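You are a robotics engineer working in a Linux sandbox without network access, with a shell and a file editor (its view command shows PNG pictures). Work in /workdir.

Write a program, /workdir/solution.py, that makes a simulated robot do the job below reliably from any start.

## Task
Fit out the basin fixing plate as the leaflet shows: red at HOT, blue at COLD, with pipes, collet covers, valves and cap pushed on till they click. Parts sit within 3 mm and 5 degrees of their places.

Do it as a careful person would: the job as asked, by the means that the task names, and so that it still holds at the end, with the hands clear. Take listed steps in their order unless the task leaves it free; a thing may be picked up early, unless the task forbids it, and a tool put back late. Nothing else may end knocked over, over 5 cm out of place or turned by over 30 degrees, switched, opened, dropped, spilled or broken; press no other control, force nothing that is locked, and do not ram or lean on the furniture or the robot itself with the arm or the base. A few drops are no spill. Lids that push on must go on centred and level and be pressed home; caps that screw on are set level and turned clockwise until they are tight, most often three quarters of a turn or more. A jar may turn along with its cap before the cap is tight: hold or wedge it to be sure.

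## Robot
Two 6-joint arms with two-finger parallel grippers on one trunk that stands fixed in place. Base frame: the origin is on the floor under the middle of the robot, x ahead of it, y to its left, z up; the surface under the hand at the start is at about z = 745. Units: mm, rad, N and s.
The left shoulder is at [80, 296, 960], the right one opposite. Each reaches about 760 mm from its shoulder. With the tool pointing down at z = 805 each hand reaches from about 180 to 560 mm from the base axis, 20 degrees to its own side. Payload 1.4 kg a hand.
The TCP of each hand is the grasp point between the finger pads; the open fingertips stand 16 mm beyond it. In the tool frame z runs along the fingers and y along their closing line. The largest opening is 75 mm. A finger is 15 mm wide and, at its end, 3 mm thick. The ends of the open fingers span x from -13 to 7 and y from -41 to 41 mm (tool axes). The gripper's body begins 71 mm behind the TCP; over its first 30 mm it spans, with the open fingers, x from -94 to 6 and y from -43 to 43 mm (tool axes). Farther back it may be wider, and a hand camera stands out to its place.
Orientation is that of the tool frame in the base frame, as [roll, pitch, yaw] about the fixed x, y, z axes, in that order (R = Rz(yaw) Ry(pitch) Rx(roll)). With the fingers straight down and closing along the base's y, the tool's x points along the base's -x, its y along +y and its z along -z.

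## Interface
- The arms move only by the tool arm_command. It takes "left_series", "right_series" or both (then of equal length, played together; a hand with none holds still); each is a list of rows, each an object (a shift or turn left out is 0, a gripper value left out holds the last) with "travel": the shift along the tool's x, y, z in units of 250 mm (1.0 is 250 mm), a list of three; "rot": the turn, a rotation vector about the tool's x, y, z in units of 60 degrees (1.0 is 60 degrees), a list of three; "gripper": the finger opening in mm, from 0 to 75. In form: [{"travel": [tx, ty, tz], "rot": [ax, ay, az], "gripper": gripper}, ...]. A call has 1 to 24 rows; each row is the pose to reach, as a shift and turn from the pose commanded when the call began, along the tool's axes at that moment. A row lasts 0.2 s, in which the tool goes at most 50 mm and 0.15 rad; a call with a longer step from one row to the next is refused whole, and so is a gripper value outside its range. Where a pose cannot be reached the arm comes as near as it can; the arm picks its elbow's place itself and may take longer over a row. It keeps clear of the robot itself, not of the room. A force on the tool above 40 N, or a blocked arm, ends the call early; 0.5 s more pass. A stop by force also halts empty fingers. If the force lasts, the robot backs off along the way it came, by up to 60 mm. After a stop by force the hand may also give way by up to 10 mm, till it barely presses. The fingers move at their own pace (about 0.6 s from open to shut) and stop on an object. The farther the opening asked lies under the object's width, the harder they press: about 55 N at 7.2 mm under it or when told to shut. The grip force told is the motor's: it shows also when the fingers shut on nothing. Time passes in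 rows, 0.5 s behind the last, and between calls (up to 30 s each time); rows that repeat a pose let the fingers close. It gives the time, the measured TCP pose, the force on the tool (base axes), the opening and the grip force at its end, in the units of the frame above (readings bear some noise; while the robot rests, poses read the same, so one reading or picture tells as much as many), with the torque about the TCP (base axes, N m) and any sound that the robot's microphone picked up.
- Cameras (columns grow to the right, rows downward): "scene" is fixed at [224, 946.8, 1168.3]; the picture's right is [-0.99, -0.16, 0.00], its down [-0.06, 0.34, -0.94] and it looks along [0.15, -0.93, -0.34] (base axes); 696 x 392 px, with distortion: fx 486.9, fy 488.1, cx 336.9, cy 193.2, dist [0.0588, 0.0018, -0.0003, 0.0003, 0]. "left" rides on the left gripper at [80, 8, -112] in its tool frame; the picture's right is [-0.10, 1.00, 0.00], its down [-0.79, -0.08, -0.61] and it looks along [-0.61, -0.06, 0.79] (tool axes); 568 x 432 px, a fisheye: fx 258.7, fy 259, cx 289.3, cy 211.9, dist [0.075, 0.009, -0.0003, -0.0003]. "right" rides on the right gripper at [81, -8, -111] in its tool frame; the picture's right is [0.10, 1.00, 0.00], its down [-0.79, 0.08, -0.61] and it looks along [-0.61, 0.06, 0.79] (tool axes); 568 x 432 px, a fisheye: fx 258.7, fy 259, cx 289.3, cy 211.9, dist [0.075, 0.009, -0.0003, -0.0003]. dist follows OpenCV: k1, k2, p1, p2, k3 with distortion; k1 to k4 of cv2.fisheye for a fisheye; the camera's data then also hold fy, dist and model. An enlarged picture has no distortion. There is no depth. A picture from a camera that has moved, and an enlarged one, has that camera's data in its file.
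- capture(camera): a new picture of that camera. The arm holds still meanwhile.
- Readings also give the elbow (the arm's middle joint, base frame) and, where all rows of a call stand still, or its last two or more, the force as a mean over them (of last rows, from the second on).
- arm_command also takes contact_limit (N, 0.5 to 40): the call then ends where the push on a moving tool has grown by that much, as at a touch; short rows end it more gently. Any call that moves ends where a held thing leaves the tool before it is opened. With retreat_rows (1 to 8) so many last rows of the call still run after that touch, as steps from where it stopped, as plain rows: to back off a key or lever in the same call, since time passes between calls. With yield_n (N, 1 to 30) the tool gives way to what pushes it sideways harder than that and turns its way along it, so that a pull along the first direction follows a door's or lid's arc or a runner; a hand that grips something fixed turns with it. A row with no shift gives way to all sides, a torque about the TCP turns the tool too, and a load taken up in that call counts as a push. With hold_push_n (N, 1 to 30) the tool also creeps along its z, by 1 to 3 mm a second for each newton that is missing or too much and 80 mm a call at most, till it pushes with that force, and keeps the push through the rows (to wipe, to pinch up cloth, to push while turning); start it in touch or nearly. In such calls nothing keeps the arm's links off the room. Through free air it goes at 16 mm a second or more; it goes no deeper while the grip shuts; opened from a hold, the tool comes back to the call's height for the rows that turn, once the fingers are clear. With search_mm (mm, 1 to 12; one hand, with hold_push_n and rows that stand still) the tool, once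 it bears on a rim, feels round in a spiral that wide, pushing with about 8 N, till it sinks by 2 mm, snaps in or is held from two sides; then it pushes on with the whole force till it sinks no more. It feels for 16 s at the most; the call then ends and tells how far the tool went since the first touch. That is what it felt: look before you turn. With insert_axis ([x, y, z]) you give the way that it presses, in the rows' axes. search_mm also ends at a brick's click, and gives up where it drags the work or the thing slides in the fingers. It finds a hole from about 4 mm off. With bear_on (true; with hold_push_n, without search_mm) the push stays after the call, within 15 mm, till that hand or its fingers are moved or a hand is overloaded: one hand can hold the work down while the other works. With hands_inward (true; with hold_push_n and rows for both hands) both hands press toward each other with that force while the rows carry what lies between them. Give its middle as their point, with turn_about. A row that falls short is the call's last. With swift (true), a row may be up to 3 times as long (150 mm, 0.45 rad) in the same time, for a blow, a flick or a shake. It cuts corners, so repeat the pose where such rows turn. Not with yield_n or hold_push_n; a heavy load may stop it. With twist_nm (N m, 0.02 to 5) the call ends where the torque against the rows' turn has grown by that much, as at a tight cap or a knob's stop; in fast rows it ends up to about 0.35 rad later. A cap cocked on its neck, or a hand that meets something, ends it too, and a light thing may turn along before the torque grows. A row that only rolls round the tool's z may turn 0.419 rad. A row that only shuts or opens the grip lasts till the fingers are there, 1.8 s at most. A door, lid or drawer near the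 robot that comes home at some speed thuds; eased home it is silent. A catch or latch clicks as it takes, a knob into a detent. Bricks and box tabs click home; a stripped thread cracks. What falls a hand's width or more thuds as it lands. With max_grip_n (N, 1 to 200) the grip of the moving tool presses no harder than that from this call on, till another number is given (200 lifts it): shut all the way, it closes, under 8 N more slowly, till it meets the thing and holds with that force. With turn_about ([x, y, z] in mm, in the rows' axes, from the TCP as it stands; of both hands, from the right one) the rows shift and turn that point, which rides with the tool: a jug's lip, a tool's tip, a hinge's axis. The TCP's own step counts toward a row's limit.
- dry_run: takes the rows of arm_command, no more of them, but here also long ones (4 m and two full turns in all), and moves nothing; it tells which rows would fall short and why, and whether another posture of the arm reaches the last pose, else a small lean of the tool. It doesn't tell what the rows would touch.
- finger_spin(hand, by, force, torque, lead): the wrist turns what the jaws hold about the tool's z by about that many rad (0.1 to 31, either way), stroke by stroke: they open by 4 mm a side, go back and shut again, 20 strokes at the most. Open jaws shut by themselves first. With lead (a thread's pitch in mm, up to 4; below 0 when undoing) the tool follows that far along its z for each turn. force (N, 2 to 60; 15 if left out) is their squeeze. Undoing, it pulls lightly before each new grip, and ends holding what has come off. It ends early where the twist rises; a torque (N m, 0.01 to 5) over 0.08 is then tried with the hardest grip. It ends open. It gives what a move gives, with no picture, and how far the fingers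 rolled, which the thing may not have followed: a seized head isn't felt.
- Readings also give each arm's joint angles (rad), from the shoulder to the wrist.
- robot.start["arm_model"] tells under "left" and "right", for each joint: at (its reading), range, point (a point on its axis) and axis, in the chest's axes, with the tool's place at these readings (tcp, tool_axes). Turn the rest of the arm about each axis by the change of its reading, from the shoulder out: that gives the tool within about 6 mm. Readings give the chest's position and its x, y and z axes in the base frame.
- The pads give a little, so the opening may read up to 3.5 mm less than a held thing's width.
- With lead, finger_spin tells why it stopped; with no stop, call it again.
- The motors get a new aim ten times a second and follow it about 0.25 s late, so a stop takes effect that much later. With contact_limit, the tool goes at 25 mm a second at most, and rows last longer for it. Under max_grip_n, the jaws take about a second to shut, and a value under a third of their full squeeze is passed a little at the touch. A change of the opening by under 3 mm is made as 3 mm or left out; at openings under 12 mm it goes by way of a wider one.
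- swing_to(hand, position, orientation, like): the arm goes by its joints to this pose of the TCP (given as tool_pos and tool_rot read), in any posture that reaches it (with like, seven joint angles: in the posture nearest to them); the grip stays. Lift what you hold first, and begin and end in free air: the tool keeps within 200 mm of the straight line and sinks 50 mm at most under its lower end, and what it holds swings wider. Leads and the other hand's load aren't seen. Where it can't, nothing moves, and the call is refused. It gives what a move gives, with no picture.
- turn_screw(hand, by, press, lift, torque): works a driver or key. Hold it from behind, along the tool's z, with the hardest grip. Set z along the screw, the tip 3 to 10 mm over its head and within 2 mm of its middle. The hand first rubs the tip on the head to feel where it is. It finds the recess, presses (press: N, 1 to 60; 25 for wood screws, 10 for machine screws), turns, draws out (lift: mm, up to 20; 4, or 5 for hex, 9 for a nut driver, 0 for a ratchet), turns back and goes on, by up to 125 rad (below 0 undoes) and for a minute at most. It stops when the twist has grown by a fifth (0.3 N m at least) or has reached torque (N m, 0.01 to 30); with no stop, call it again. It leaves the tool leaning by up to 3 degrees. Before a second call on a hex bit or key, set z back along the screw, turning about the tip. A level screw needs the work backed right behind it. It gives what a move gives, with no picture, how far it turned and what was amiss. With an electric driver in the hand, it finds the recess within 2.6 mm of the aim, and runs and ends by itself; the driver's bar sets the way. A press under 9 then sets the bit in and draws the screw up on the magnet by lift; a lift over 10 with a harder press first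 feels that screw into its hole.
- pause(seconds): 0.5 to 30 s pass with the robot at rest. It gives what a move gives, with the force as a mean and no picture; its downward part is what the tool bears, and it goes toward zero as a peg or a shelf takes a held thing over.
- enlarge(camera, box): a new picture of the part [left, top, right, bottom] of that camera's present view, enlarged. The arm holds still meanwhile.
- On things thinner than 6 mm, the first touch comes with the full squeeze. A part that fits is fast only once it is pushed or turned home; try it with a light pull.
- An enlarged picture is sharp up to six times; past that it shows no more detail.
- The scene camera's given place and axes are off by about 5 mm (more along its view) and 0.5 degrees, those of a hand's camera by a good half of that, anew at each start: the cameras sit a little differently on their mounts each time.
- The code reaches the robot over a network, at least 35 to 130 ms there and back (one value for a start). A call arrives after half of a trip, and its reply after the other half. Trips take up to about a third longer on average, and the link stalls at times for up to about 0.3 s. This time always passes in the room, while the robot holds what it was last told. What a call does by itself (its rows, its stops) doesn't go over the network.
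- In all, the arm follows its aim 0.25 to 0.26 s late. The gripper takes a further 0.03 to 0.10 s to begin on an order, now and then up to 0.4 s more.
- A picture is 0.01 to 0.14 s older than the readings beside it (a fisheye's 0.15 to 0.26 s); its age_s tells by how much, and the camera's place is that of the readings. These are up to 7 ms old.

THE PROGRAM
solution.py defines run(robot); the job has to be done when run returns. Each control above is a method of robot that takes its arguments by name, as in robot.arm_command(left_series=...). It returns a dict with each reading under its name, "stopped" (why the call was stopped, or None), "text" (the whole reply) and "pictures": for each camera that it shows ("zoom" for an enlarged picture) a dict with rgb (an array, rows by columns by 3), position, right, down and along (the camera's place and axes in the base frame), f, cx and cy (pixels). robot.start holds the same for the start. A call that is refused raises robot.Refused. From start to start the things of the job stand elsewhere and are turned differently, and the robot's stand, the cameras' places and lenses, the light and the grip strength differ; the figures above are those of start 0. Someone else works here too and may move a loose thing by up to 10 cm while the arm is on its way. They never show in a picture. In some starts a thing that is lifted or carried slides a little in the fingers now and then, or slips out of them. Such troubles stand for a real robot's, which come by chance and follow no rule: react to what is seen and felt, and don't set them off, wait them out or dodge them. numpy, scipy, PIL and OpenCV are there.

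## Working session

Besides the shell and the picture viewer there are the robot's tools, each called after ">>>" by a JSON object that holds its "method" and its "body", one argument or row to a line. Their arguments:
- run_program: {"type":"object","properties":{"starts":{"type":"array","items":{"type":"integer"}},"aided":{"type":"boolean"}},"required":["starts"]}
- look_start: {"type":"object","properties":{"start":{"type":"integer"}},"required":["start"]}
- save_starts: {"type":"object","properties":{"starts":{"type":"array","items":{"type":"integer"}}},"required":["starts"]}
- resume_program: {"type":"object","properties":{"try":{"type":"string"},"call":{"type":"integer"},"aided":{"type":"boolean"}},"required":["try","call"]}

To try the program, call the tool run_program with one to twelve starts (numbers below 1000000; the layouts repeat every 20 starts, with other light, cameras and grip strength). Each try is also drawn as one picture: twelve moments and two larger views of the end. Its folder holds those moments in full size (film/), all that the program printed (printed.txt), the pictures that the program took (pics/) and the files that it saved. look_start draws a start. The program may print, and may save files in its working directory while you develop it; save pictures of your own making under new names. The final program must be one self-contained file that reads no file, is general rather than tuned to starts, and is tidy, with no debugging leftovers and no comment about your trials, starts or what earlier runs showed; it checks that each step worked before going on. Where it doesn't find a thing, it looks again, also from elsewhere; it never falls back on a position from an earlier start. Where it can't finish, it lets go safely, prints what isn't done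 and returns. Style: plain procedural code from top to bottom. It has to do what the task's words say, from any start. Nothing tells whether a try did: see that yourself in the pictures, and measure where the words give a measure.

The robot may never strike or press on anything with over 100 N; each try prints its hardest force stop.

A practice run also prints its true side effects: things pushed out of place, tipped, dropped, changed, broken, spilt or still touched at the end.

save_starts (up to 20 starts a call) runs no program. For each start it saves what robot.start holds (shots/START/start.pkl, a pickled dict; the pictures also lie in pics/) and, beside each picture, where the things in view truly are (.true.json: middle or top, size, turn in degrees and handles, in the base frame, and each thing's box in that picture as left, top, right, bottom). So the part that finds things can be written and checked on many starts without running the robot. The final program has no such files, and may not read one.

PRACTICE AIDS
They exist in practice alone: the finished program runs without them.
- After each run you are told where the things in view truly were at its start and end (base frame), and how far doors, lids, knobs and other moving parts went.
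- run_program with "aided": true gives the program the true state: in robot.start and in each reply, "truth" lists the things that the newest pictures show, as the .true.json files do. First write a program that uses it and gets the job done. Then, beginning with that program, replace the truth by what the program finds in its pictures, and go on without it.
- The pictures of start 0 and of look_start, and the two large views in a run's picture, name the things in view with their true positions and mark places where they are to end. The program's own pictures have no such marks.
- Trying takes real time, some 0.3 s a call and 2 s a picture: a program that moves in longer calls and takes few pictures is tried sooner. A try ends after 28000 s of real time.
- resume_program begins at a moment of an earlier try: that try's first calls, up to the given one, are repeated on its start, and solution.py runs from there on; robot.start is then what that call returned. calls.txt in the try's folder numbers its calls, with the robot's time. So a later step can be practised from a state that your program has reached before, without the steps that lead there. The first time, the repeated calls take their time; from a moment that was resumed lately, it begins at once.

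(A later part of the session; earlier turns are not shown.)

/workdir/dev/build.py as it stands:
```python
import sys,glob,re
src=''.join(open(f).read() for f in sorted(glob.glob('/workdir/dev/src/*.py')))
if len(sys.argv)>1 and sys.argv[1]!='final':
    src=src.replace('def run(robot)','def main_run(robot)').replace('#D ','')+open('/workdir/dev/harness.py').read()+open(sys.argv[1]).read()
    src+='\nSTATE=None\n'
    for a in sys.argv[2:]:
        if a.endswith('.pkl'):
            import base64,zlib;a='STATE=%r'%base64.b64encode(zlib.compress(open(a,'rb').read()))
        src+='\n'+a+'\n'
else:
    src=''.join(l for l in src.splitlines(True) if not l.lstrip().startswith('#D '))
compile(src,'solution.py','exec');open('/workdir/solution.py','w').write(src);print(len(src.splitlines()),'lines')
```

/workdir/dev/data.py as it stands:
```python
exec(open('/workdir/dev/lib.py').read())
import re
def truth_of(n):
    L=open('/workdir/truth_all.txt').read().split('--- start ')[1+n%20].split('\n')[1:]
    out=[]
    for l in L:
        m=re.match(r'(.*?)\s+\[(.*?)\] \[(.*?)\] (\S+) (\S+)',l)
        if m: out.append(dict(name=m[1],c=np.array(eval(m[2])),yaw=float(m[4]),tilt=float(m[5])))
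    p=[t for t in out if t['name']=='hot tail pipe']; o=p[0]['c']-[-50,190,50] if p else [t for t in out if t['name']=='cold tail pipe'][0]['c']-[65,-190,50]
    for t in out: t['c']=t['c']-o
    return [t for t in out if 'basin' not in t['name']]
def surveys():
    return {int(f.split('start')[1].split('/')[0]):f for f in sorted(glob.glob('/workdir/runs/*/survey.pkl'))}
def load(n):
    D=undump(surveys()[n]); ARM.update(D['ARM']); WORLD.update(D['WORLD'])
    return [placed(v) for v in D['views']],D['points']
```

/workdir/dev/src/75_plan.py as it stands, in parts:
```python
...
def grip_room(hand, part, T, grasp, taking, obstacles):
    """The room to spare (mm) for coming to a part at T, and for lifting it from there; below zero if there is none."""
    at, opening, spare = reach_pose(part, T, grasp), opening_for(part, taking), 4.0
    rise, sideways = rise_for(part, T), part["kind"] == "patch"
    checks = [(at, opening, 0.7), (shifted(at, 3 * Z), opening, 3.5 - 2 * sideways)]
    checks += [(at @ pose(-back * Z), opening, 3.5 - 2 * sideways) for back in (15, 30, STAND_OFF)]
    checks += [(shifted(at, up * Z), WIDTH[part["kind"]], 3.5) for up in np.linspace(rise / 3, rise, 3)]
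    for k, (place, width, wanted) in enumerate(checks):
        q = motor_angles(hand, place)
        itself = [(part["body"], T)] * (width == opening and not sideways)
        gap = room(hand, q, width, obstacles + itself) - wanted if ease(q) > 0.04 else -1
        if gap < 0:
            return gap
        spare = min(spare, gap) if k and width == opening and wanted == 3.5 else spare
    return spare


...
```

```bash
cd /workdir && cat dev/src/80_skills.py dev/src/90_job.py dev/t_all.py dev/harness.py
```

```text
# ---------------------------------------------------------------- looking at parts

def look_twice(robot, hand, point, radius):
    """Enlarged pictures from the hand and, across its view, from the scene camera."""
    return [snap(robot, camera, point, radius) for camera in [hand] + ["scene"] * int(WORLD["scene"]["sure"])]


def confirm(robot, hand, part):
    """Takes a close look at a part; tells whether it still lies about where it was seen, and notes just where."""
    body, T, others = part["body"], part["pose"], things(part)
    point, radius = apply(T, body["middle"]), body["radius"] + 15
    upright = T[2, 2] > 1 - 1e-9
    views = [snap(robot, hand, point, radius)] if upright else look_twice(robot, hand, point, radius)
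    lean, height = (1, 0.3) if upright else (5, 1.5)
    T = fit_pose(body, T, views, others, (4, 3, 2, 2, 1.4), near_pose(body, T, (lean, lean, 15), (8, 8, height)))[0]
    T, found = best_variant(part, T, views, others, (lean, lean, 10), (5, 5, height))
    colours = colour_match(views, body, T)[0]
    #D log('  confirm', part['name'], found, colours, show(T), 'moved', np.array(apart(T, part['pose']))); jpgs('confirm', views, [(body, T)])
    if found < 0.3 or colours < 0.25:
        return False
    part["pose"] = laid_flat(part, T)
    return True


def viewpoints(hand, point):
    """Postures from which the hand's camera shows a point from well above and from different sides."""
    result, obstacles = [], things()
    outward = heading(point - apply(WORLD["base"], (60, 300 * SIDE[hand], 0)))
    for swing in (0, 45, -45):
        for tilt in (-10, 10, 30, 50):
            T = pose(point, tool_axes(outward + swing, tilt))
            q = motor_angles(hand, shifted(T, 60 * Z) @ pose((-25, 0, -80)))
            if ease(q) > 0.1 and room(hand, q, 75, obstacles) > 25:
                result.append(q)
                break
    return result


def search(robot, part, near=None):
    """Finds a part anew: first round a point, then with both hands all over the bench."""
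    part["pose"], views = None, []
    hands = sorted(SIDE, key=lambda hand: 0 if near is None else -SIDE[hand] * apply(inverse(WORLD["base"]), near)[1])
    rounds = [] if near is None else [(hands[0], viewpoints(hands[0], near))]
    rounds += [(hand, look_postures(hand, shift)[first::2]) for first, shift in ((0, (0, 0, 40)), (1, (-20, 0, 40))) for hand in hands]
    for hand, postures in rounds:
        park_other(robot, hand)
        for q in postures:
            if room(hand, q, 75, things()) > 20:
                travel(robot, hand, q, grip=75)
                views.append(snap(robot, hand))
        if views:
            #D dump('search_%d' % _ST['n'], dict(views=views, name=part['name'])); save_state('search')
            spot_all([part], views)
        if part["pose"] is not None:
            return
    raise Trouble(f"the {part['name']} was not found")


def find_in_hand(hand, views):
    """Notes how the part lies in the fingers now; it may have slid."""
    arm, at = ARM[hand], tool(hand)
    body, T, flat = arm["part"]["body"], at @ arm["held"], arm["part"]["kind"] == "patch"
    axes = at[:3, :3] if flat else np.c_[np.cross(at[:3, 1], T[:3, 2]), at[:3, 1], T[:3, 2]]

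    def fit(start):
        hold = near_pose(body, start, (2.5, 6, 2.5) if flat else (1, 6, 6), (4, 2 if flat else 0.7, 4), axes)
        return fit_pose(body, start, views, things(), (3, 2, 1.4, 1, 0.7, 0.5, 0.35, 0.3), hold)

    slides = [nudged(T, np.r_[np.radians(swing) * axes[:, 1], axes @ (out, 0, down)], apply(at, TIP * Z))
              for swing in (-16, -8, 0, 8, 16) for out in (-4, 0, 4) for down in (-8, -4, 0, 4)]
    likeliest = max(slides, key=lambda start: edge_evidence(views, body, start, [], 1.2))
    fits = [fit(T), fit(likeliest)]
    new, found = fits[fits[1][1] > fits[0][1] + 0.03]
    #D log('  in hand', [round(float(f[1]), 2) for f in fits], 'shift', axes.T @ (new[:3, 3] - T[:3, 3]), 'turn', axes.T @ np.degrees(spin_of(new[:3, :3] @ T[:3, :3].T)))
    if found < 0.25:
        raise Trouble(f"the {arm['part']['name']} is not as expected in the fingers")
    arm["held"] = inverse(at) @ new


def find_seat(part, seat, views, carried):
    """The seat as these views show it, by the pipe that the part goes on or else by the plate."""
    below = [other for other in PART.values() if other["kind"] in ("pipe", "waste") and other["fitted"]
             and other["seat"][1, 3] == part["seat"][1, 3] and part["kind"] != "patch"]
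    body, T, lean = (below[0]["body"], below[0]["pose"], 0.5) if below else (PLATE, WORLD["plate"], 0.15)
    others = [thing for thing in things() if thing[0] is not body] + [carried]
    new, found = fit_pose(body, T, views, others, (1.4, 1, 0.7, 0.5, 0.35, 0.3), near_pose(body, T, (lean, lean, 0.15), (1, 1, 0.7)))
    #D log('  seat', found, show(new), 'moved', new[:3, 3] - T[:3, 3]); jpgs('hover', views, [(body, new), carried])
    if not below:
        return new @ inverse(T) @ seat
    return pose(apply(new, (seat[2, 3] - FLOOR) * Z), aligned(seat[:3, 2], new[:3, 2]) @ seat[:3, :3])


def is_home(robot, hand, part):
    """Looks where a part has come to lie, and tells whether that is its seat."""
    body, seat = part["body"], seat_of(part)
    views = look_twice(robot, hand, apply(part["pose"], body["middle"]), body["radius"] + 15)
    hold = near_pose(body, part["pose"], (2, 2, 5), (1.5, 1.5, 3))
    T, found = fit_pose(body, part["pose"], views, things(part), (3, 2, 1.4, 1, 0.7, 0.5, 0.35, 0.3), hold)
    part["pose"], local = T if found > 0.25 else None, inverse(seat) @ T
    twist = abs(heading(local[:3, 0])) if part["kind"] == "valve" else 0
    #D log('  home?', part['name'], found, show(local), 'twist', heading(local[:3, 0])); jpgs('home', views, [(body, T)])
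    return found > 0.25 and np.linalg.norm(local[:3, 3]) < 2.6 and angle(local[:3, 2], Z) < 4 and twist < 4


# ---------------------------------------------------------------- handling parts

HOVER = 12.0
TRIALS = [(0, 0), (0, 0), (0.9, 0), (-0.9, 0), (0, 0), (0, 0.9), (0, -0.9), (0, 0), (1.6, 0), (-1.6, 0), (0, 1.6), (0, -1.6)]


def park_other(robot, hand):
    for other in SIDE:
        if other != hand and abs(posture(other) - PARKED).max() > 0.15:
            travel(robot, other, PARKED)


def set_fingers(robot, hand, opening):
    send(robot, hand, [ARM[hand]["aim"]], grip=opening)


def as_gripped(part, held):
    """A part's pose in the tool's axes once the fingers have drawn it between their faces."""
    axis = held[:3, 2]
    wanted = np.sign(axis[1]) * Y if part["kind"] == "patch" else unit(axis * (1, 0, 1))
    held = nudged(held, np.r_[spin_of(aligned(axis, wanted)), 0, 0, 0], TIP * Z)
    return shifted(held, -apply(held, 6 * Z)[1] * Y)


def take(robot, hand, part, grasp):
    """Grips a part. Returns False, with the hand empty, if it lies otherwise than was planned for."""
    arm, planned = ARM[hand], reach_pose(part, part["pose"], grasp)
    park_other(robot, hand)
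    travel(robot, hand, planned @ pose(-STAND_OFF * Z), grip=opening_for(part, True))
    if not confirm(robot, hand, part):
        search(robot, part, apply(part["pose"], part["body"]["middle"]))
        return False
    target = reach_pose(part, part["pose"], grasp)
    if max(apart(planned, target)) > 15 or grip_room(hand, part, part["pose"], grasp, True, things(part)) < -0.7:
        return False
    tips = apply(target, TIP * Z)
    glide(robot, hand, target @ pose(-16 * Z))
    settle(robot, hand, target @ pose(-16 * Z), tips - 16 * target[:3, 2], 2.5, 2.5, 3, tries=3)
    glide(robot, hand, shifted(target, 0.7 * Z), pace=4)
    settle(robot, hand, target, tips, 1.3, 0.8, 2, tries=6)
    held = inverse(tool(hand)) @ part["pose"]
    #D log('  at grasp', (inverse(target) @ tool(hand) @ pose(TIP * Z))[:3, 3] - TIP * Z, apart(target, tool(hand))[1], arm['force'])
    if part["kind"] == "patch":
        set_fingers(robot, hand, 20)
        glide(robot, hand, shifted(tool(hand), 22 * Z), pace=4, grip=12, free=False)
    set_fingers(robot, hand, 0)
    if not -5 < arm["opening"] - WIDTH[part["kind"]] < 2:
        #D log('  bad grip', arm['opening'])
        near = apply(part["pose"], part["body"]["middle"])
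        let_go(robot, hand, opening_for(part, True))
        search(robot, part, near)
        return False
    arm.update(part=part, held=as_gripped(part, held), load=WEIGHT[part["kind"]])
    part["pose"] = None
    #D status('gripped', hand)
    return True


def let_go(robot, hand, opening):
    """Opens the fingers and draws them back; a part that they held is taken to stay where it is."""
    arm = ARM[hand]
    if arm["part"]:
        arm["part"]["pose"] = tool(hand) @ arm["held"]
    arm.update(part=None, held=None, load=0.0)
    set_fingers(robot, hand, opening)
    glide(robot, hand, tool(hand) @ pose(-STAND_OFF * Z), pace=6, free=False)
    if arm["astray"]:
        regain_aim(robot, hand)


def carry_over(robot, hand, goal):
    """Lifts the part in the hand and brings it above its goal."""
    arm = ARM[hand]
    glide(robot, hand, shifted(tool(hand), rise_for(arm["part"], tool(hand) @ arm["held"]) * Z), pace=6, free=False)
    #D status('lifted', hand)
    travel(robot, hand, shifted(goal, rise_for(arm["part"], goal) * Z) @ inverse(arm["held"]))


def set_down(robot, hand, goal):
    """Puts the part in the hand down at a stopover."""
    arm = ARM[hand]
    part = arm["part"]
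    middle = apply(goal, part["body"]["middle"])
    find_in_hand(hand, look_twice(robot, hand, apply(tool(hand) @ arm["held"], part["body"]["middle"]), part["body"]["radius"] + 15))
    above = shifted(goal, 4 * Z) @ inverse(arm["held"])
    glide(robot, hand, above, pace=6)
    settle(robot, hand, above, middle + 4 * Z, 4, 1.5, 1, tries=5)
    for _ in range(3):
        gap = lowest(part["body"], tool(hand) @ arm["held"]) - lowest(part["body"], goal)
        if gap > 0.3:
            glide(robot, hand, shifted(tool(hand), -(gap + 1) * Z), pace=2, free=False)
    #D status('set down', hand)
    let_go(robot, hand, opening_for(part, True))
    part["pose"] = shifted(goal, (apply(part["pose"], part["body"]["middle"]) - middle) * (1, 1, 0))


def thread(robot, hand, goal, entry, hover):
    """Starts the part in the hand into or over what it meets with its foot at that height; returns its seat as seen."""
    arm = ARM[hand]
    part, up = arm["part"], entry - goal[2, 3]
    for trial, offset in enumerate(TRIALS):
        if offset == (0, 0):
            above = goal @ pose((up + hover) * Z) @ inverse(arm["held"])
            glide(robot, hand, above, pace=5, free=not trial)
            settle(robot, hand, above, apply(goal, (up + hover) * Z), 2, 2, 2, tries=4)
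            body = part["body"]
            views = look_twice(robot, hand, apply(goal, (up + body["middle"][2]) * Z), max(body["radius"] + 15, 50))
            find_in_hand(hand, views)
            seat = find_seat(part, goal, views, (body, tool(hand) @ arm["held"]))
        else:
            glide(robot, hand, shifted(tool(hand), 5 * Z), pace=3, free=False)
        mouth = apply(seat, up * Z)
        stroke = motion_matrix(hand, posture(hand), mouth)[3:, 1]
        start = mouth + 2 * stroke / stroke[2] + (*offset, 0)
        settled = settle(robot, hand, pose(start, seat[:3, :3]) @ inverse(arm["held"]), start, 0.45, 0.9, 0.4 if part["kind"] == "patch" else 1.2)
        #D log('  settled', settled, (tool(hand) @ arm['held'])[:3, 3] - start)
        step = 11 / -stroke[2] * np.eye(6)[1]
        follow(robot, hand, [posture(hand) + step * share for share in np.linspace(0.2, 1, 5)], free=False)
        went = (tool(hand) @ arm["held"])[:3, 3] - mouth
        #D log('  stroke', trial, went); status('stroke', hand)
        if went[2] < -5 and np.hypot(*went[:2]) < 4:
            return seat
    raise Trouble(f"the {part['name']} does not go on")


def press(robot, hand, forces):
    """Pushes the part in the hand straight down with each force (N) in turn, till it clicks; then eases off."""
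    arm, clicks = ARM[hand], WORLD["clicks"]
    easy = arm["q"] + arm["drift"]
    for force in forces:
        aim = chain(hand, easy + give(hand, posture(hand), -force * Z, arm["held"][:3, 3]))[1]
        done = send(robot, hand, [between(arm["aim"], aim, share) for share in (0.33, 0.66, 1, 1, 1, 1)])
        #D status('press %d' % force, hand)
        if WORLD["clicks"] > clicks or not done:
            break
    send(robot, hand, [between(arm["aim"], chain(hand, easy)[1], share) for share in (0.33, 0.66, 1, 1, 1)])
    #D status('eased', hand)


def push_home(robot, hand, seat):
    """Slides the part in the hand down to its seat, presses it home and lets go."""
    arm, clicks = ARM[hand], WORLD["clicks"]
    part = arm["part"]
    for _ in range(3):
        glide(robot, hand, shifted(seat, -1 * Z) @ inverse(arm["held"]), pace=4, free=False)
        #D status('down', hand)
        if (tool(hand) @ arm["held"])[2, 3] < seat[2, 3] + (3.5 if part["kind"] in CLICKING else 1):
            break
        press(robot, hand, [5])
    if part["kind"] in CLICKING and WORLD["clicks"] == clicks:
        press(robot, hand, [10, 16, 22, 28, 34])
    part["clicked"] = WORLD["clicks"] > clicks
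    let_go(robot, hand, opening_for(part, False))


# ---------------------------------------------------------------- the job

def make_room(robot, part):
    """Moves aside a loose part that keeps the hand from this one."""
    loose = [other for other in PART.values() if other is not part and not other["fitted"] and other["pose"] is not None]
    leg = plan(part, things(part, *loose))
    if leg is None:
        raise Trouble(f"no grip was found for the {part['name']}")
    hand, grasp, _ = leg
    at = reach_pose(part, part["pose"], grasp)
    way = np.vstack([apply(at @ pose(-back * Z), PALM_SKIN[hand]) for back in (-70, 0, STAND_OFF)])
    for other in sorted(loose, key=lambda other: grip_room(hand, part, part["pose"], grasp, True, [(other["body"], other["pose"])])):
        leg = plan(other, things(other), avoid=way[way[:, 2] < 90])
        if leg is not None:
            if take(robot, leg[0], other, leg[1]):
                carry_over(robot, leg[0], leg[2])
                set_down(robot, leg[0], leg[2])
            return
    raise Trouble(f"the {part['name']} cannot be got at")


def advance(robot, part):
    """Takes a part one leg of its way to its seat."""
    if part["pose"] is None:
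        search(robot, part)
    leg = plan(part, things(part))
    if leg is None:
        return make_room(robot, part)
    hand, grasp, goal = leg
    started = on_its_axis(part, part["pose"])
    if not take(robot, hand, part, grasp):
        return
    if started:
        now = tool(hand) @ ARM[hand]["held"]
        seat = goal if part["kind"] in ("valve", "patch") else pose(goal[:3, 3], aligned(now[:3, 2], Z) @ now[:3, :3])
    else:
        carry_over(robot, hand, goal)
        if not on_its_axis(part, goal):
            return set_down(robot, hand, goal)
        #D save_state('over ' + part['name'])
        seat = thread(robot, hand, goal, part["entry"], HOVER)
        if part["kind"] == "patch":
            seat = thread(robot, hand, goal, PIN_TOP, 5)
    push_home(robot, hand, seat)
    part["fitted"] = is_home(robot, hand, part) and (part["clicked"] or part["kind"] not in CLICKING)


def fit_all(robot):
    for part in PART.values():
        for _ in range(8):
            if not part["fitted"]:
                #D save_state(part['name'])
                advance(robot, part)
        #D log('====', part['name'], part['fitted'])
        if not part["fitted"]:
            raise Trouble(f"the {part['name']} could not be fitted")


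def run(robot):
    wake(robot)
    list_parts()
    survey(robot)
    fit_all(robot)
def dev_run(robot):
    if STATE: load_state()
    else: wake(robot); list_parts(); survey(robot)
    for k in list(PART)[globals().get('UPTO', 99):]: PART[k]['fitted_skip'] = True
    try:
        for part in list(PART.values())[:globals().get('UPTO', 99)]:
            for _ in range(globals().get('LEGS', 6)):
                if not part['fitted']: save_state(part['name']); advance(robot, part)
            log('====', part['name'], part['fitted'])
            if not part['fitted']: break
    finally: save_state('end')


# ================= DEV HARNESS (not in the final program) =================
import pickle as _pk, time as _tm, builtins as _bi, traceback as _tb
np.set_printoptions(precision=1, suppress=True, linewidth=220)
_LOG = open('log.txt', 'w')
_ST = dict(n=0, t=0.0, t0=_tm.time(), wait=0.0, robot=None)
def log(*a):
    _bi.print('[%d %.0fs]' % (_ST['n'], _ST['t']), *[round(float(x), 2) if isinstance(x, (float, np.floating)) else x for x in a], file=_LOG); _LOG.flush()
def print(*a):
    log(*a); _bi.print(*a)
def _slim(o):
    if isinstance(o, dict):
        if 'lab' in o: return {k: (v if k != 'rgb' else cv2.imencode('.jpg', v, [1, 97])[1]) for k, v in o.items() if k not in ('lab', 'hand', 'tints')}
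        return {k: _slim(v) for k, v in o.items()}
    if isinstance(o, (list, tuple)): return type(o)(_slim(v) for v in o)
    return o
def dump(name, o):
    _pk.dump(_slim(o), open(name + '.pkl', 'wb'))
class _Robot:
    def __init__(s, r): s._r = r; s.start = r.start; s.Refused = r.Refused
    def __getattr__(s, n):
        f = getattr(s._r, n)
        def g(**kw):
            t = _tm.time(); r = f(**kw); _ST['wait'] += _tm.time() - t; _ST['n'] += 1; _ST['t'] = r.get('time_s', _ST['t'])
            if 'truth' in r: _ST['truth'] = r['truth']
            ex = [l for l in r['text'].split('\n') if not l.startswith(('left_', 'right_', 'chest', 'time_s', 'left joints allow', 'right joints allow', 'taken')) and 'an f, cx' not in l]
            if ex or r.get('stopped'): log('   >>', n, {k: v for k, v in kw.items() if 'series' not in k}, r.get('stopped'), ex)
            return r
        return g
def save_state(name):
    dump('state_%s_%d' % (name.replace(' ', '_'), _ST['n']), dict(ARM={h: dict(a, part=a['part'] and a['part']['name']) for h, a in ARM.items()}, WORLD=WORLD, PART={k: {x: y for x, y in p.items() if x not in ('body', 'seat', 'entry')} for k, p in PART.items()}, n=_ST['n'])); dump('trace', TRACE)
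def load_state(S=None):
    import base64, zlib
    S = S or _pk.loads(zlib.decompress(base64.b64decode(STATE)))
    ARM.update(S['ARM']); WORLD.update(S['WORLD']); list_parts(); _ST['n'] = S['n']
    for k, p in S['PART'].items(): PART[k].update(p)
    for a in ARM.values(): a['part'] = a['part'] and PART[a['part']]
def true_place(name):
    return [t for t in _ST.get('truth', []) if name in t['name']]
def run(robot):
    _ST['robot'] = _Robot(robot)
    try: dev_run(_ST['robot'])
    except Exception: print(_tb.format_exc()[-700:])
    dump('trace', TRACE)
    log('real %.0f s, waiting %.0f s' % (_tm.time() - _ST['t0'], _ST['wait']))
def jpg(name, view, things):
    im = np.ascontiguousarray(view['rgb'][..., ::-1])
    for k, (b, T) in enumerate(things):
        i = visible_edges(view, b, T, [t for j, t in enumerate(things) if j != k], most=3000)
        if len(i):
            for u, v in project(view, apply(T, b['points'][i])): im[int(round(v)), int(round(u))] = (0, 255, 0)
    cv2.imwrite('v%04d_%s.jpg' % (_ST['n'], name.replace(' ', '_')), im)
def show(T): return np.r_[T[:3, 3], np.degrees(T[:2, 2])]
def status(tag, hand):
    a = ARM[hand]; log('  ', tag, show(tool(hand) @ a['held']), 'F', a['force'], 'lag', (joints_for(hand, a['aim']) - a['q']) * 1000, 'w', a['opening'])
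def jpgs(name, views, things_):
    for v in views: jpg(name + '_' + v['camera'], v, things_)
```

```bash
cd /workdir && cat dev/src/65_parts.py dev/mock.py; ls runs; ls /tmp/*.pkl
```

```text
# ---------------------------------------------------------------- finding the parts

CORNER, CELLS, CELL = np.array([-390.0, -600.0]), (190, 400), 3.0
LAYERS = np.arange(-6.0, 130, 12)
LEVELS = {0: BENCH, 1: 0.0, 2: 15.0, 3: 28.0, 7: PATCH_TOP}


def rests(kind):
    """The ways in which a part may lie about."""
    if kind == "patch":
        return [turn(Z, yaw) for yaw in range(-90, 90, 10)]
    if kind in RINGS:
        return [np.eye(4)] + [turn(Z, yaw) @ turn(Y, tilt) for tilt, last in ((30, 360), (90, 180)) for yaw in range(0, last, 45)]
    return [np.eye(4)] + [turn(Z, yaw) @ turn(Y, 90) @ turn(Z, 90) for yaw in range(0, 360, 15)]


def variants(part, T):
    """Poses that fill much the same room as T."""
    if part["kind"] == "valve":
        return [T @ turn(Z, roll) for roll in range(0, 360, 15)]
    if part["kind"] == "patch" or abs(T[2, 2]) > 0.5 and part["kind"] not in RINGS:
        return [T]
    return [T, T @ pose(2 * part["body"]["middle"]) @ turn(X, 180)]


def lowest(body, T):
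    return apply(T, body["corners"])[:, 2].min()


def footing():
    """For each level, the cells where something can lie on it."""
    grid = np.mgrid[:CELLS[0], :CELLS[1]].reshape(2, -1).T * CELL + CORNER
    patch = PART["patch"]
    solid = furniture() + ([(patch["body"], patch["pose"])] if patch["pose"] is not None else [])
    gaps = [[clearance(np.c_[grid, np.full(len(grid), z)], solid, 12) for z in (level - 3, level + 16)] for level in LEVELS.values()]
    return {layer: ((below < 0) & (above > 0)).reshape(CELLS) for layer, (below, above) in zip(LEVELS, gaps)}


def likeness(volume, body, T, layer):
    """For each cell, how well the tints round it suit the body with its middle there and its underside in that layer."""
    span = np.arange(-int(body["radius"] / CELL) - 4, int(body["radius"] / CELL) + 5) * CELL
    T = shifted(T, -apply(T, body["middle"]) * (1, 1, 0) - lowest(body, T) * Z)
    heights = np.arange(6, apply(T, body["corners"])[:, 2].max(), 12)[:len(LAYERS) - layer]
    cells = np.stack(np.meshgrid(heights, span, span, indexing="ij"), -1)[..., [1, 2, 0]]
    gaps = {tint: clearance(cells.reshape(-1, 3), [(solid([h for h in body["hulls"] if tint_of(h) == tint]), T)], 12)
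            for tint in {tint_of(hull) for hull in body["hulls"]}}
    score = 0
    for tint, gap in gaps.items():
        inside, shell = gap < 0, (gap < 10) & (np.min(list(gaps.values()), axis=0) > 3)
        template = (inside / max(inside.sum(), 1) - shell / max(shell.sum(), 1)).reshape(cells.shape[:3])
        score += sum(cv2.filter2D(volume[layer + k][tint], -1, sheet) for k, sheet in enumerate(template)) / len(gaps)
    return score


def guesses(part, volume, ground):
    """Poses at which the tints suggest the part, the likeliest places first."""
    body, others, peaks = part["body"], things(part), []
    for layer in ground:
        room = cv2.dilate(ground[layer].astype(np.uint8), np.ones([2 * int(0.7 * body["radius"] / CELL) + 1] * 2, np.uint8))
        for T in rests(part["kind"]) if room.any() else ():
            score = likeness(volume, body, T, layer) * room
            for cell in np.argwhere((score == cv2.dilate(score, np.ones((15, 15), np.uint8))) & (score > 0.15)):
                at = np.r_[CORNER + CELL * cell - apply(T, body["middle"])[:2], LEVELS[layer] - lowest(body, T)]
                peaks.append((score[tuple(cell)], cell, shifted(T, at)))
    chosen, core = [], body["middle"] + 0.6 * (body["corners"][::4] - body["middle"])
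    for score, cell, T in sorted(peaks, key=lambda peak: -peak[0])[:200]:
        in_stand = T[2, 2] > 0.9 and part["kind"] not in RINGS
        if sum(abs(cell - other).max() < 8 for other, _ in chosen) < 3 and (in_stand or clearance(apply(T, core), others, 1).min() > -2):
            chosen.append((cell, T))
    return [T for _, T in chosen[:24]]


def best_views(views, body, T, others, count=6):
    """The views that show most of a body, and from nearest."""
    points = apply(T, body["corners"][::3])
    worth = [(in_picture(v, project(v, points)) & ~hidden(points, v["T"][:3, 3], others + v["hand"])).mean()
             / np.linalg.norm(points.mean(0) - v["T"][:3, 3]) for v in views]
    return [views[k] for k in np.argsort(worth)[::-1][:count] if worth[k] > 0]


def colour_match(views, body, T):
    """How far a body at T has its own tints in the views (0 to 1), and the area (mm2 a view) that bears it out."""
    sums, evidence = np.zeros((len(TINTS), 2)), 0.0
    views = [view for view in views if view["camera"] in ARM]
    for view in views:
        eye, labels = view["T"][:3, 3], np.full(view["rgb"].shape[:2], 255, np.uint8)
        distances = np.linalg.norm(apply(T, body["middles"]) - eye, axis=1)
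        for k in np.argsort(-distances):
            pixels = project(view, apply(T, body["hulls"][k]["corners"])).clip(-5000, 5000)
            cv2.fillConvexPoly(labels, cv2.convexHull(pixels.round().astype(np.int32)), tint_of(body["hulls"][k]))
        inside = labels < 255
        values, labels = tints(view)[inside], labels[inside]
        own, shown = values[np.arange(len(labels)), labels], values[:, -1]
        area = (distances.mean() / view["focal"][0]) ** 2
        np.add.at(sums, labels, area * np.c_[own, shown])
        evidence += area * (own - shown / 2).sum() / len(views)
    shown = sums[:, 1] > 30
    return (sums[shown, 0] / sums[shown, 1]).mean() if shown.any() else 0.0, evidence


def laid_flat(part, T):
    """T made level and set down, if it nearly is so on the bench or the board."""
    body = part["body"]
    flat = nudged(T, np.r_[spin_of(aligned(T[:3, 2], np.sign(T[2, 2]) * Z)), 0, 0, 0], apply(T, body["middle"]))
    for level in (BENCH, 0):
        if abs(T[2, 2]) > 0.99 and abs(lowest(body, flat) - level) < 1.6:
            return shifted(flat, (level - lowest(body, flat)) * Z)
    return T


def best_variant(part, T, views, others, turns=(20, 20, 30), shifts=(10, 10, 4)):
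    """Fits the likeliest variants of a pose; returns the best one and the share of its edges found."""
    body = part["body"]

    def worth(fit):
        unlikely = 0.5 * (fit[2, 2] < -0.5) + (lowest(body, fit) < lowest(body, T) - 5)
        return (edge_evidence(views, body, fit, others) + colour_match(views, body, fit)[1] / 20) * (1 - unlikely)

    fits = [fit_pose(body, start, views, others, (1.4, 1, 0.7, 0.5, 0.4), near_pose(body, start, turns, shifts), 200)
            for start in sorted(variants(part, T), key=worth)[-3:]]
    #D log('   variants', [(round(float(worth(f[0])), 1), round(float(f[1]), 2)) for f in fits])
    return max(fits, key=lambda fit: worth(fit[0]))


def spot(part, views, volume, ground):
    """The part's likeliest pose on the given ground, and how well it suits the views."""
    body, others, rough = part["body"], things(part), []
    for count, guess in enumerate(guesses(part, volume, ground)):
        if count > 3 and max((fit[0] for fit in rough), default=0) > 0.55:
            break
        near = best_views(views, body, guess, others)
        T, found = fit_pose(body, guess, near, others, (4, 3, 2, 1.4, 1, 0.6), near_pose(body, guess, (20, 20, 30), (10, 10, 4)), 100)
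        colours = min(colour_match(near, body, T)[0] + 0.35, 1)
        colours *= 0.85 if part["kind"] in RINGS and T[2, 2] < 0.97 else 1
        middle = apply(T, body["middle"])[None]
        if colours > 0.6 and clearance(middle, others)[0] > -2 and clearance(middle, WORLD["leaflet"])[0] > 20:
            rough.append((found * colours, colours, T, near))
    fits = [(*best_variant(part, T, near, others), colours) for _, colours, T, near in sorted(rough, key=lambda fit: -fit[0])[:2]]
    #D log('spot', part['name'], [(round(float(f), 2), round(float(c), 2), apply(T, body['middle']).round().astype(int).tolist(), round(angle(T[:3, 2], Z))) for f, c, T, _ in sorted(rough, key=lambda f: -f[0])[:5]], [round(float(f[1]), 2) for f in fits])
    T, found, colours = max(fits, key=lambda fit: fit[1] * fit[2], default=(None, 0, 0))
    return T, found * colours


def spot_all(parts, views):
    volume = [np.ascontiguousarray(overhead(views, CORNER, CELLS, z, CELL)[0].transpose(2, 0, 1)) for z in LAYERS]
    ground = footing()
    for part in sorted(parts, key=lambda part: -part["body"]["radius"]):
        T, score = spot(part, views, volume, {layer: ground[layer] for layer in (0, 1)})
        if score < 0.4 or part["kind"] == "patch":
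            T, score = max((T, score), spot(part, views, volume, {layer: ground[layer] for layer in (2, 3, 7)}), key=lambda fit: fit[1])
        part["pose"] = laid_flat(part, T) if score > 0.33 else None
        #D log('  found', part['name'], score)
# offline kinematic stand-in for the robot: python3 dev/mock.py N [events]   (needs /tmp/parts_N.pkl)
import os,time
os.makedirs('/tmp/mock',exist_ok=True); os.chdir('/tmp/mock')
exec(open('/workdir/dev/data.py').read()); exec(open('/workdir/dev/harness.py').read().replace("'log.txt'","'log_%s.txt'%sys.argv[1]"))
dump=lambda *a:0
if '-j' not in sys.argv: jpg=lambda *a:0
COL=dict(red=(200,55,48),blue=(50,85,170),orange=(235,125,65),green=(140,170,150),wood=(175,140,105),brass=(170,140,50),black=(70,70,70),white=(230,230,230))
class Mock:
    class Refused(Exception): pass
    def __init__(s,events):
        s.start={}; s.t=0; s.cmd={h:a['aim'].copy() for h,a in ARM.items()}; s.q={h:a['q'].copy() for h,a in ARM.items()}; s.w={h:75. for h in ARM}
        s.P={k:p['pose'].copy() for k,p in PART.items()}; s.held={}; s.clicked=set(); s.events=events; s.carried=0
    def tool(s,h): return true_tool(h,s.q[h],ARM[h]['lean'],ARM[h]['error'])
    def reply(s,text='',stopped=None):
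        r=dict(text=text,stopped=stopped,time_s=s.t)
        for h in ARM:
            T=chain(h,s.q[h])[1]; r.update({h+'_tool_pos':T[:3,3],h+'_tool_rot':Rotation.from_matrix(T[:3,:3]).as_euler('xyz'),h+'_gripper_width':s.w[h],h+'_contact_force':[0,0,0],h+'_ft_torque':[0,0,0]})
        return r
    def swing_to(s,hand,position,orientation,like=None):
        s.cmd[hand]=pose(position,Rotation.from_euler('xyz',orientation).as_matrix()); s.q[hand]=joints_for(hand,s.cmd[hand]); return s.reply()
    def arm_command(s,**kw):
        (k,rows),=kw.items(); h=k[:-7]; A=s.cmd[h]; text=''; assert len(rows)<=24; s.t+=.2*len(rows)+.6
        for r in rows:
            s.cmd[h]=A@pose(np.array(r['travel'])*250,spin(np.array(r['rot'])*np.pi/3)); q=joints_for(h,s.cmd[h])
            if ease(q)<-0.02: s.cmd[h]=chain(h,s.q[h])[1]; return s.reply('out of reach')
            old=s.q[h]
            if h in s.held: n,H=s.held[h]; q=q-give(h,old,WEIGHT[PART[n]['kind']]*Z,apply(H,PART[n]['body']['middle']))
            s.q[h]=old.clip(q-FRICTION,q+FRICTION)
            if h in s.held:
                p=PART[n]; T=s.tool(h)@H; S=seat_of(p)
                if on_its_axis(p,s.P[n]) and T[2,3]<S[2,3]:
                    if T[2,3]<S[2,3]-8 and n not in s.clicked and p['kind'] in CLICKING: s.clicked.add(n); text='heard: snap'
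                    if s.P[n][2,3]<S[2,3]+1.5: s.q[h]=old
                s.P[n]=s.tool(h)@H
                if s.P[n][2,3]>100 and len(rows)>8 and ('drop',n) in s.events:
                    s.events.remove(('drop',n)); T=pose((-210,s.P[n][1,3]*.5,0))@(np.eye(4) if p['kind'] in RINGS+('patch',) else turn(Z,70)@turn(Y,90)@turn(Z,90)); s.P[n]=shifted(T,(BENCH-lowest(p['body'],T))*Z); del s.held[h]; s.w[h]=0; s.cmd[h]=chain(h,s.q[h])[1]; return s.reply('','the held thing left')
            else:
                for e in list(s.events):
                    if e[0]=='move' and np.linalg.norm(s.tool(h)[:3,3]-s.P[e[1]][:3,3])<110: s.events.remove(e); s.P[e[1]]=shifted(s.P[e[1]],(0,70,0))
                if s.w[h]>20 and room(h,s.q[h],s.w[h],[(PART[n]['body'],T) for n,T in s.P.items() if n!='patch']+furniture())<-2.5: log('MOCK: hand collides',s.tool(h)[:3,3])
            if 'gripper' in r:
                g=r['gripper']; assert 0<=g<=75; s.w[h]=g
                if h in s.held and g>WIDTH[PART[n]['kind']]:
                    del s.held[h]; p=PART[n]
                    if on_its_axis(p,s.P[n]): s.P[n]=pose(seat_of(p)[:3,3],aligned(s.P[n][:3,2],Z)@s.P[n][:3,:3])
                elif h not in s.held and g==0:
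                    for n,T in s.P.items():
                        if clearance(apply(s.tool(h),[(0,0,8),(0,0,-2)]),[(PART[n]['body'],T)]).min()<(12 if n=='patch' else 1) and (ARM[h]['opening']>WIDTH[PART[n]['kind']]-1) and n==CURRENT[0]:
                            s.held[h]=n,as_gripped(PART[n],inverse(s.tool(h))@T if n!='patch' else inverse(shifted(s.tool(h),-22*Z))@T)
                if h in s.held: s.w[h]=WIDTH[PART[s.held[h][0]]['kind']]-1
        return s.reply(text)
    def shoot(s,camera,box=None):
        s.t+=.3
        if camera=='scene': lens=dict(WORLD['scene']); given=np.eye(4)
        else: lens=dict(ARM[camera]['lens'],T=s.tool(camera)@true_mount(camera,ARM[camera]['error'])); given=chain(camera,s.q[camera])[1]@ARM[camera]['mount']
        if box:
            assert box[2]>box[0] and box[3]>box[1]
            d=sight(lens,[(u,v) for u in np.linspace(box[0],box[2],3) for v in np.linspace(box[1],box[3],3)]); d=d[:,:2]/d[:,2:].clip(.2); f=500/np.ptp(d,axis=0).max()
            lens.update(fisheye=None,focal=np.array([f,f]),centre=-d.min(0)*f,size=(np.ptp(d,axis=0)*f).astype(int))
        im=np.zeros((*lens['size'][::-1],3),np.uint8); im[:]=COL['wood']; eye=lens['T'][:3,3]
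        all_=[(PLATE,WORLD['plate'])]+[(PART[n]['body'],T) for n,T in s.P.items()]+[t for h in ARM for t in fingers(s.tool(h),s.w[h])]
        hs=[(h,T) for b,T in all_ for h in b['hulls']]
        for h,T in sorted(hs,key=lambda x:-np.linalg.norm(apply(x[1],x[0]['middle'])-eye)-200*(x[0]['radius']>90)):
            if apply(inverse(lens['T'])@T,h['corners'])[:,2].min()>5: cv2.fillConvexPoly(im,cv2.convexHull((16*project(lens,apply(T,h['corners'])).clip(-3000,3000)).astype(np.int32)),COL.get(h['colour'],(150,150,150)),cv2.LINE_AA,4)
        for k,(b,T) in enumerate(all_[:13]):
            i=visible_edges(lens,b,T,all_[:k]+all_[k+1:],3000)
            if len(i):
                for a,c in zip(*[(16*project(lens,apply(T,b['points'][i]+e*b['along'][i]))).astype(int) for e in (-.8,.8)]): cv2.line(im,tuple(map(int,a)),tuple(map(int,c)),(110,110,110),1,cv2.LINE_AA,4)
        pic=dict(rgb=im,f=lens['focal'][0],fy=lens['focal'][1],cx=lens['centre'][0],cy=lens['centre'][1],position=given[:3,3],right=given[:3,0],down=given[:3,1],along=given[:3,2])
        if lens['fisheye'] is not None: pic.update(model='fisheye',dist=list(lens['fisheye']))
        return dict(text='',pictures={'zoom' if box else camera:pic})
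    capture=enlarge=shoot
CURRENT=[None]; _take=take
def take(robot,hand,part,grasp): CURRENT[0]=part['name']; return _take(robot,hand,part,grasp)
n=int(sys.argv[1]); D=pickle.load(open('/tmp/parts_%d.pkl'%n,'rb')); S=pickle.load(open('/workdir/runs/014_start0/state_red_pipe_49.pkl','rb'))
WORLD.update(S['WORLD']); WORLD.update(D['WORLD']); list_parts()
for h in SIDE: ARM[h]={**S['ARM'][h],**D['ARM'][h],'cast':np.zeros(2,np.float32),'drift':np.zeros(6),'held':None}
for k,p in D['PART'].items(): PART[k]['pose']=p['pose']
R=_Robot(Mock([tuple(a.split(':')) for a in sys.argv[2:] if ':' in a])); t=time.time()
try: fit_all(R)
except Exception: print(_tb.format_exc()[-900:])
print(n,'done',[k for k,p in PART.items() if not p['fitted']],'calls',_ST['n'],'%.0fs'%(time.time()-t))
002_start0
003_start0
004_start0
005_start0
006_start0
006_start1
007_start15
007_start4
007_start8
008_start0
008_start4
008_start8
009_start0
009_start15
010_start0
011_start0
012_start0
013_start21
013_start22
013_start23
013_start24
013_start25
013_start26
013_start27
013_start28
013_start29
013_start30
013_start31
013_start32
014_start0
014_start1
015_start0
/tmp/parts_0.pkl
/tmp/parts_15.pkl
/tmp/parts_21.pkl
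/tmp/parts_22.pkl
/tmp/parts_23.pkl
/tmp/parts_24.pkl
/tmp/parts_25.pkl
/tmp/parts_26.pkl
/tmp/parts_28.pkl
/tmp/parts_29.pkl
/tmp/parts_30.pkl
/tmp/parts_31.pkl
/tmp/parts_32.pkl
/tmp/sets.pkl
```

```bash
cd /workdir && python3 - <<'E'
import re
p='dev/src/80_skills.py'; s=open(p).read()
s=s.replace("new, found = fits[fits[1][1] > fits[0][1] + 0.03]","new, found = fits[1] if fits[1][1] > fits[0][1] + 0.03 else fits[0]")
open(p,'w').write(s)
p='dev/src/75_plan.py'; s=open(p).read()
s=s.replace("itself = [(part[\"body\"], T)] * (width == opening and not sideways)","itself = [(part[\"body\"], T)] if width == opening and not sideways else []")
open(p,'w').write(s)
E
python3 dev/build.py dev/t_all.py runs/014_start0/state_red_pipe_49.pkl UPTO=5 LEGS=4; timeout 550 python3 dev/mock.py 21; grep -v "settle \|variants" /tmp/mock/log_21.txt | tail -40
```

```text
1820 lines
Traceback (most recent call last):
  File "/workdir/dev/mock.py", line 80, in <module>
    try: fit_all(R)
         ~~~~~~~^^^
  File "/workdir/dev/src/90_job.py", line 55, in fit_all
    advance(robot, part)
    ~~~~~~~^^^^^^^^^^^^^
  File "/workdir/dev/src/90_job.py", line 30, in advance
    return make_room(robot, part)
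  File "/workdir/dev/src/90_job.py", line 10, in make_room
    raise Trouble(f"no grip was found for the {part['name']}")
Trouble: no grip was found for the red collet cover

21 done ['red collet cover', 'blue collet cover', 'waste pipe', 'patch', 'hot rose', 'cold rose', 'collar', 'red valve', 'blue valve', 'cap'] calls 62 19s
[46 90s]    >> arm_command {} None ['']
[47 93s]    >> arm_command {} None ['']
[48 93s]    >> enlarge {'camera': 'left', 'box': [247, 107, 329, 190]} None ['']
[48 93s]   confirm red collet cover 0.79 0.97 [-243.7 -240.4  -12.2    0.2   -0.4] moved [0.2 1.1]
[49 96s]    >> arm_command {} None ['']
[50 98s]    >> arm_command {} None ['']
[50 98s]   at grasp [-0.3  0.4 -0.7] 0.02 [0 0 0]
[51 99s]    >> arm_command {} None ['']
[51 99s]   bad grip 0.0
[52 100s]    >> arm_command {} None ['']
[53 103s]    >> arm_command {} None ['']
[53 103s]    travel left (0, 0) 7.11 [25.1 25.1]
[54 108s]    >> arm_command {} None ['']
[55 112s]    >> arm_command {} None ['']
[55 112s]    travel right (0, 0) 7.11 [25.1 25.1]
[56 117s]    >> arm_command {} None ['']
[57 118s]    >> arm_command {} None ['']
[58 118s]    >> capture {'camera': 'right'} None ['']
[58 118s]    travel right (0, 0) 7.11 [25.1 25.1]
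[59 121s]    >> arm_command {} None ['']
[60 121s]    >> capture {'camera': 'right'} None ['']
[60 121s]    travel right (0, 0) 7.11 [25.1 25.1]
[61 127s]    >> arm_command {} None ['']
[62 127s]    >> capture {'camera': 'right'} None ['']
[62 127s] spot red collet cover [(0.71, 1.0, [-244, -241, -9], 7), (0.58, 0.83, [-243, -240, -1], 25), (0.39, 0.85, [-243, -241, 3], 106), (0.24, 0.79, [82, 95, 3], 9)] [0.72, 0.75]
[62 127s]   found red collet cover 0.72
[62 127s] Traceback (most recent call last):
  File "/workdir/dev/mock.py", line 80, in <module>
    try: fit_all(R)
         ~~~~~~~^^^
  File "/workdir/dev/src/90_job.py", line 55, in fit_all
    advance(robot, part)
    ~~~~~~~^^^^^^^^^^^^^
  File "/workdir/dev/src/90_job.py", line 30, in advance
    return make_room(robot, part)
  File "/workdir/dev/src/90_job.py", line 10, in make_room
    raise Trouble(f"no grip was found for the {part['name']}")
Trouble: no grip was found for the red collet cover

[62 127s] 21 done ['red collet cover', 'blue collet cover', 'waste pipe', 'patch', 'hot rose', 'cold rose', 'collar', 'red valve', 'blue valve', 'cap'] calls 62 19s
```

>>> {"method": "resume_program", "body": {
  "try": "014_start0",
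  "call": 49
}}

```text
start 0: the program ran to its end; ended at 470 s after 184 calls; force stops 0; side effects: none; picture: runs/016_start0/film.png
truly, at the start (base frame, mm): chrome pipe rose middle [493.0, 310.0, 763.0], turned -81.0 degrees; chrome pipe rose middle [408.0, 193.0, 763.0], turned -177.0 degrees; moisture board patch middle [590.0, 360.0, 779.0], turned -90.0 degrees; waste pipe collar middle [441.0, -110.0, 762.0], turned 96.0 degrees; hot tail pipe middle [480.0, 260.0, 807.0], turned -90.0 degrees; hot collet cover middle [461.0, -200.0, 762.0], turned -144.0 degrees; hot stop valve middle [347.0, 352.0, 763.0], turned -94.0 degrees; cold tail pipe middle [595.0, -120.0, 807.0], turned -90.0 degrees; cold collet cover middle [298.0, 201.0, 750.0], turned -66.0 degrees; cold stop valve middle [504.0, -308.0, 771.0], turned -58.0 degrees; waste tail pipe middle [608.0, -161.0, 773.0], turned -116.0 degrees; waste test cap middle [567.0, -249.0, 767.0], turned 144.0 degrees; basin fixing plate middle [530.0, 70.0, 798.0], turned -90.0 degrees; basin tails board middle [510.0, 70.0, 762.0], turned -90.0 degrees
truly, at the end (base frame, mm): chrome pipe rose middle [493.0, 310.0, 763.0], turned -81.0 degrees; chrome pipe rose middle [408.0, 193.0, 763.0], turned -177.0 degrees; moisture board patch middle [590.0, 360.0, 779.0], turned -90.0 degrees; waste pipe collar middle [441.0, -110.0, 762.0], turned 96.0 degrees; hot tail pipe middle [530.0, 140.0, 833.0], turned -103.0 degrees; hot collet cover middle [461.0, -200.0, 762.0], turned -144.0 degrees; hot stop valve middle [347.0, 352.0, 763.0], turned -94.0 degrees; cold collet cover middle [298.0, 201.0, 750.0], turned -66.0 degrees; cold stop valve middle [504.0, -308.0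, 771.0], turned -58.0 degrees; waste tail pipe middle [608.0, -161.0, 773.0], turned -116.0 degrees; waste test cap middle [567.0, -249.0, 767.0], turned 144.0 degrees; basin fixing plate middle [530.0, 70.0, 798.0], turned -90.0 degrees; basin tails board middle [510.0, 70.0, 762.0], turned -90.0 degrees; basin leaflet middle [773.0, 44.0, 878.0], turned -91.0 degrees
```

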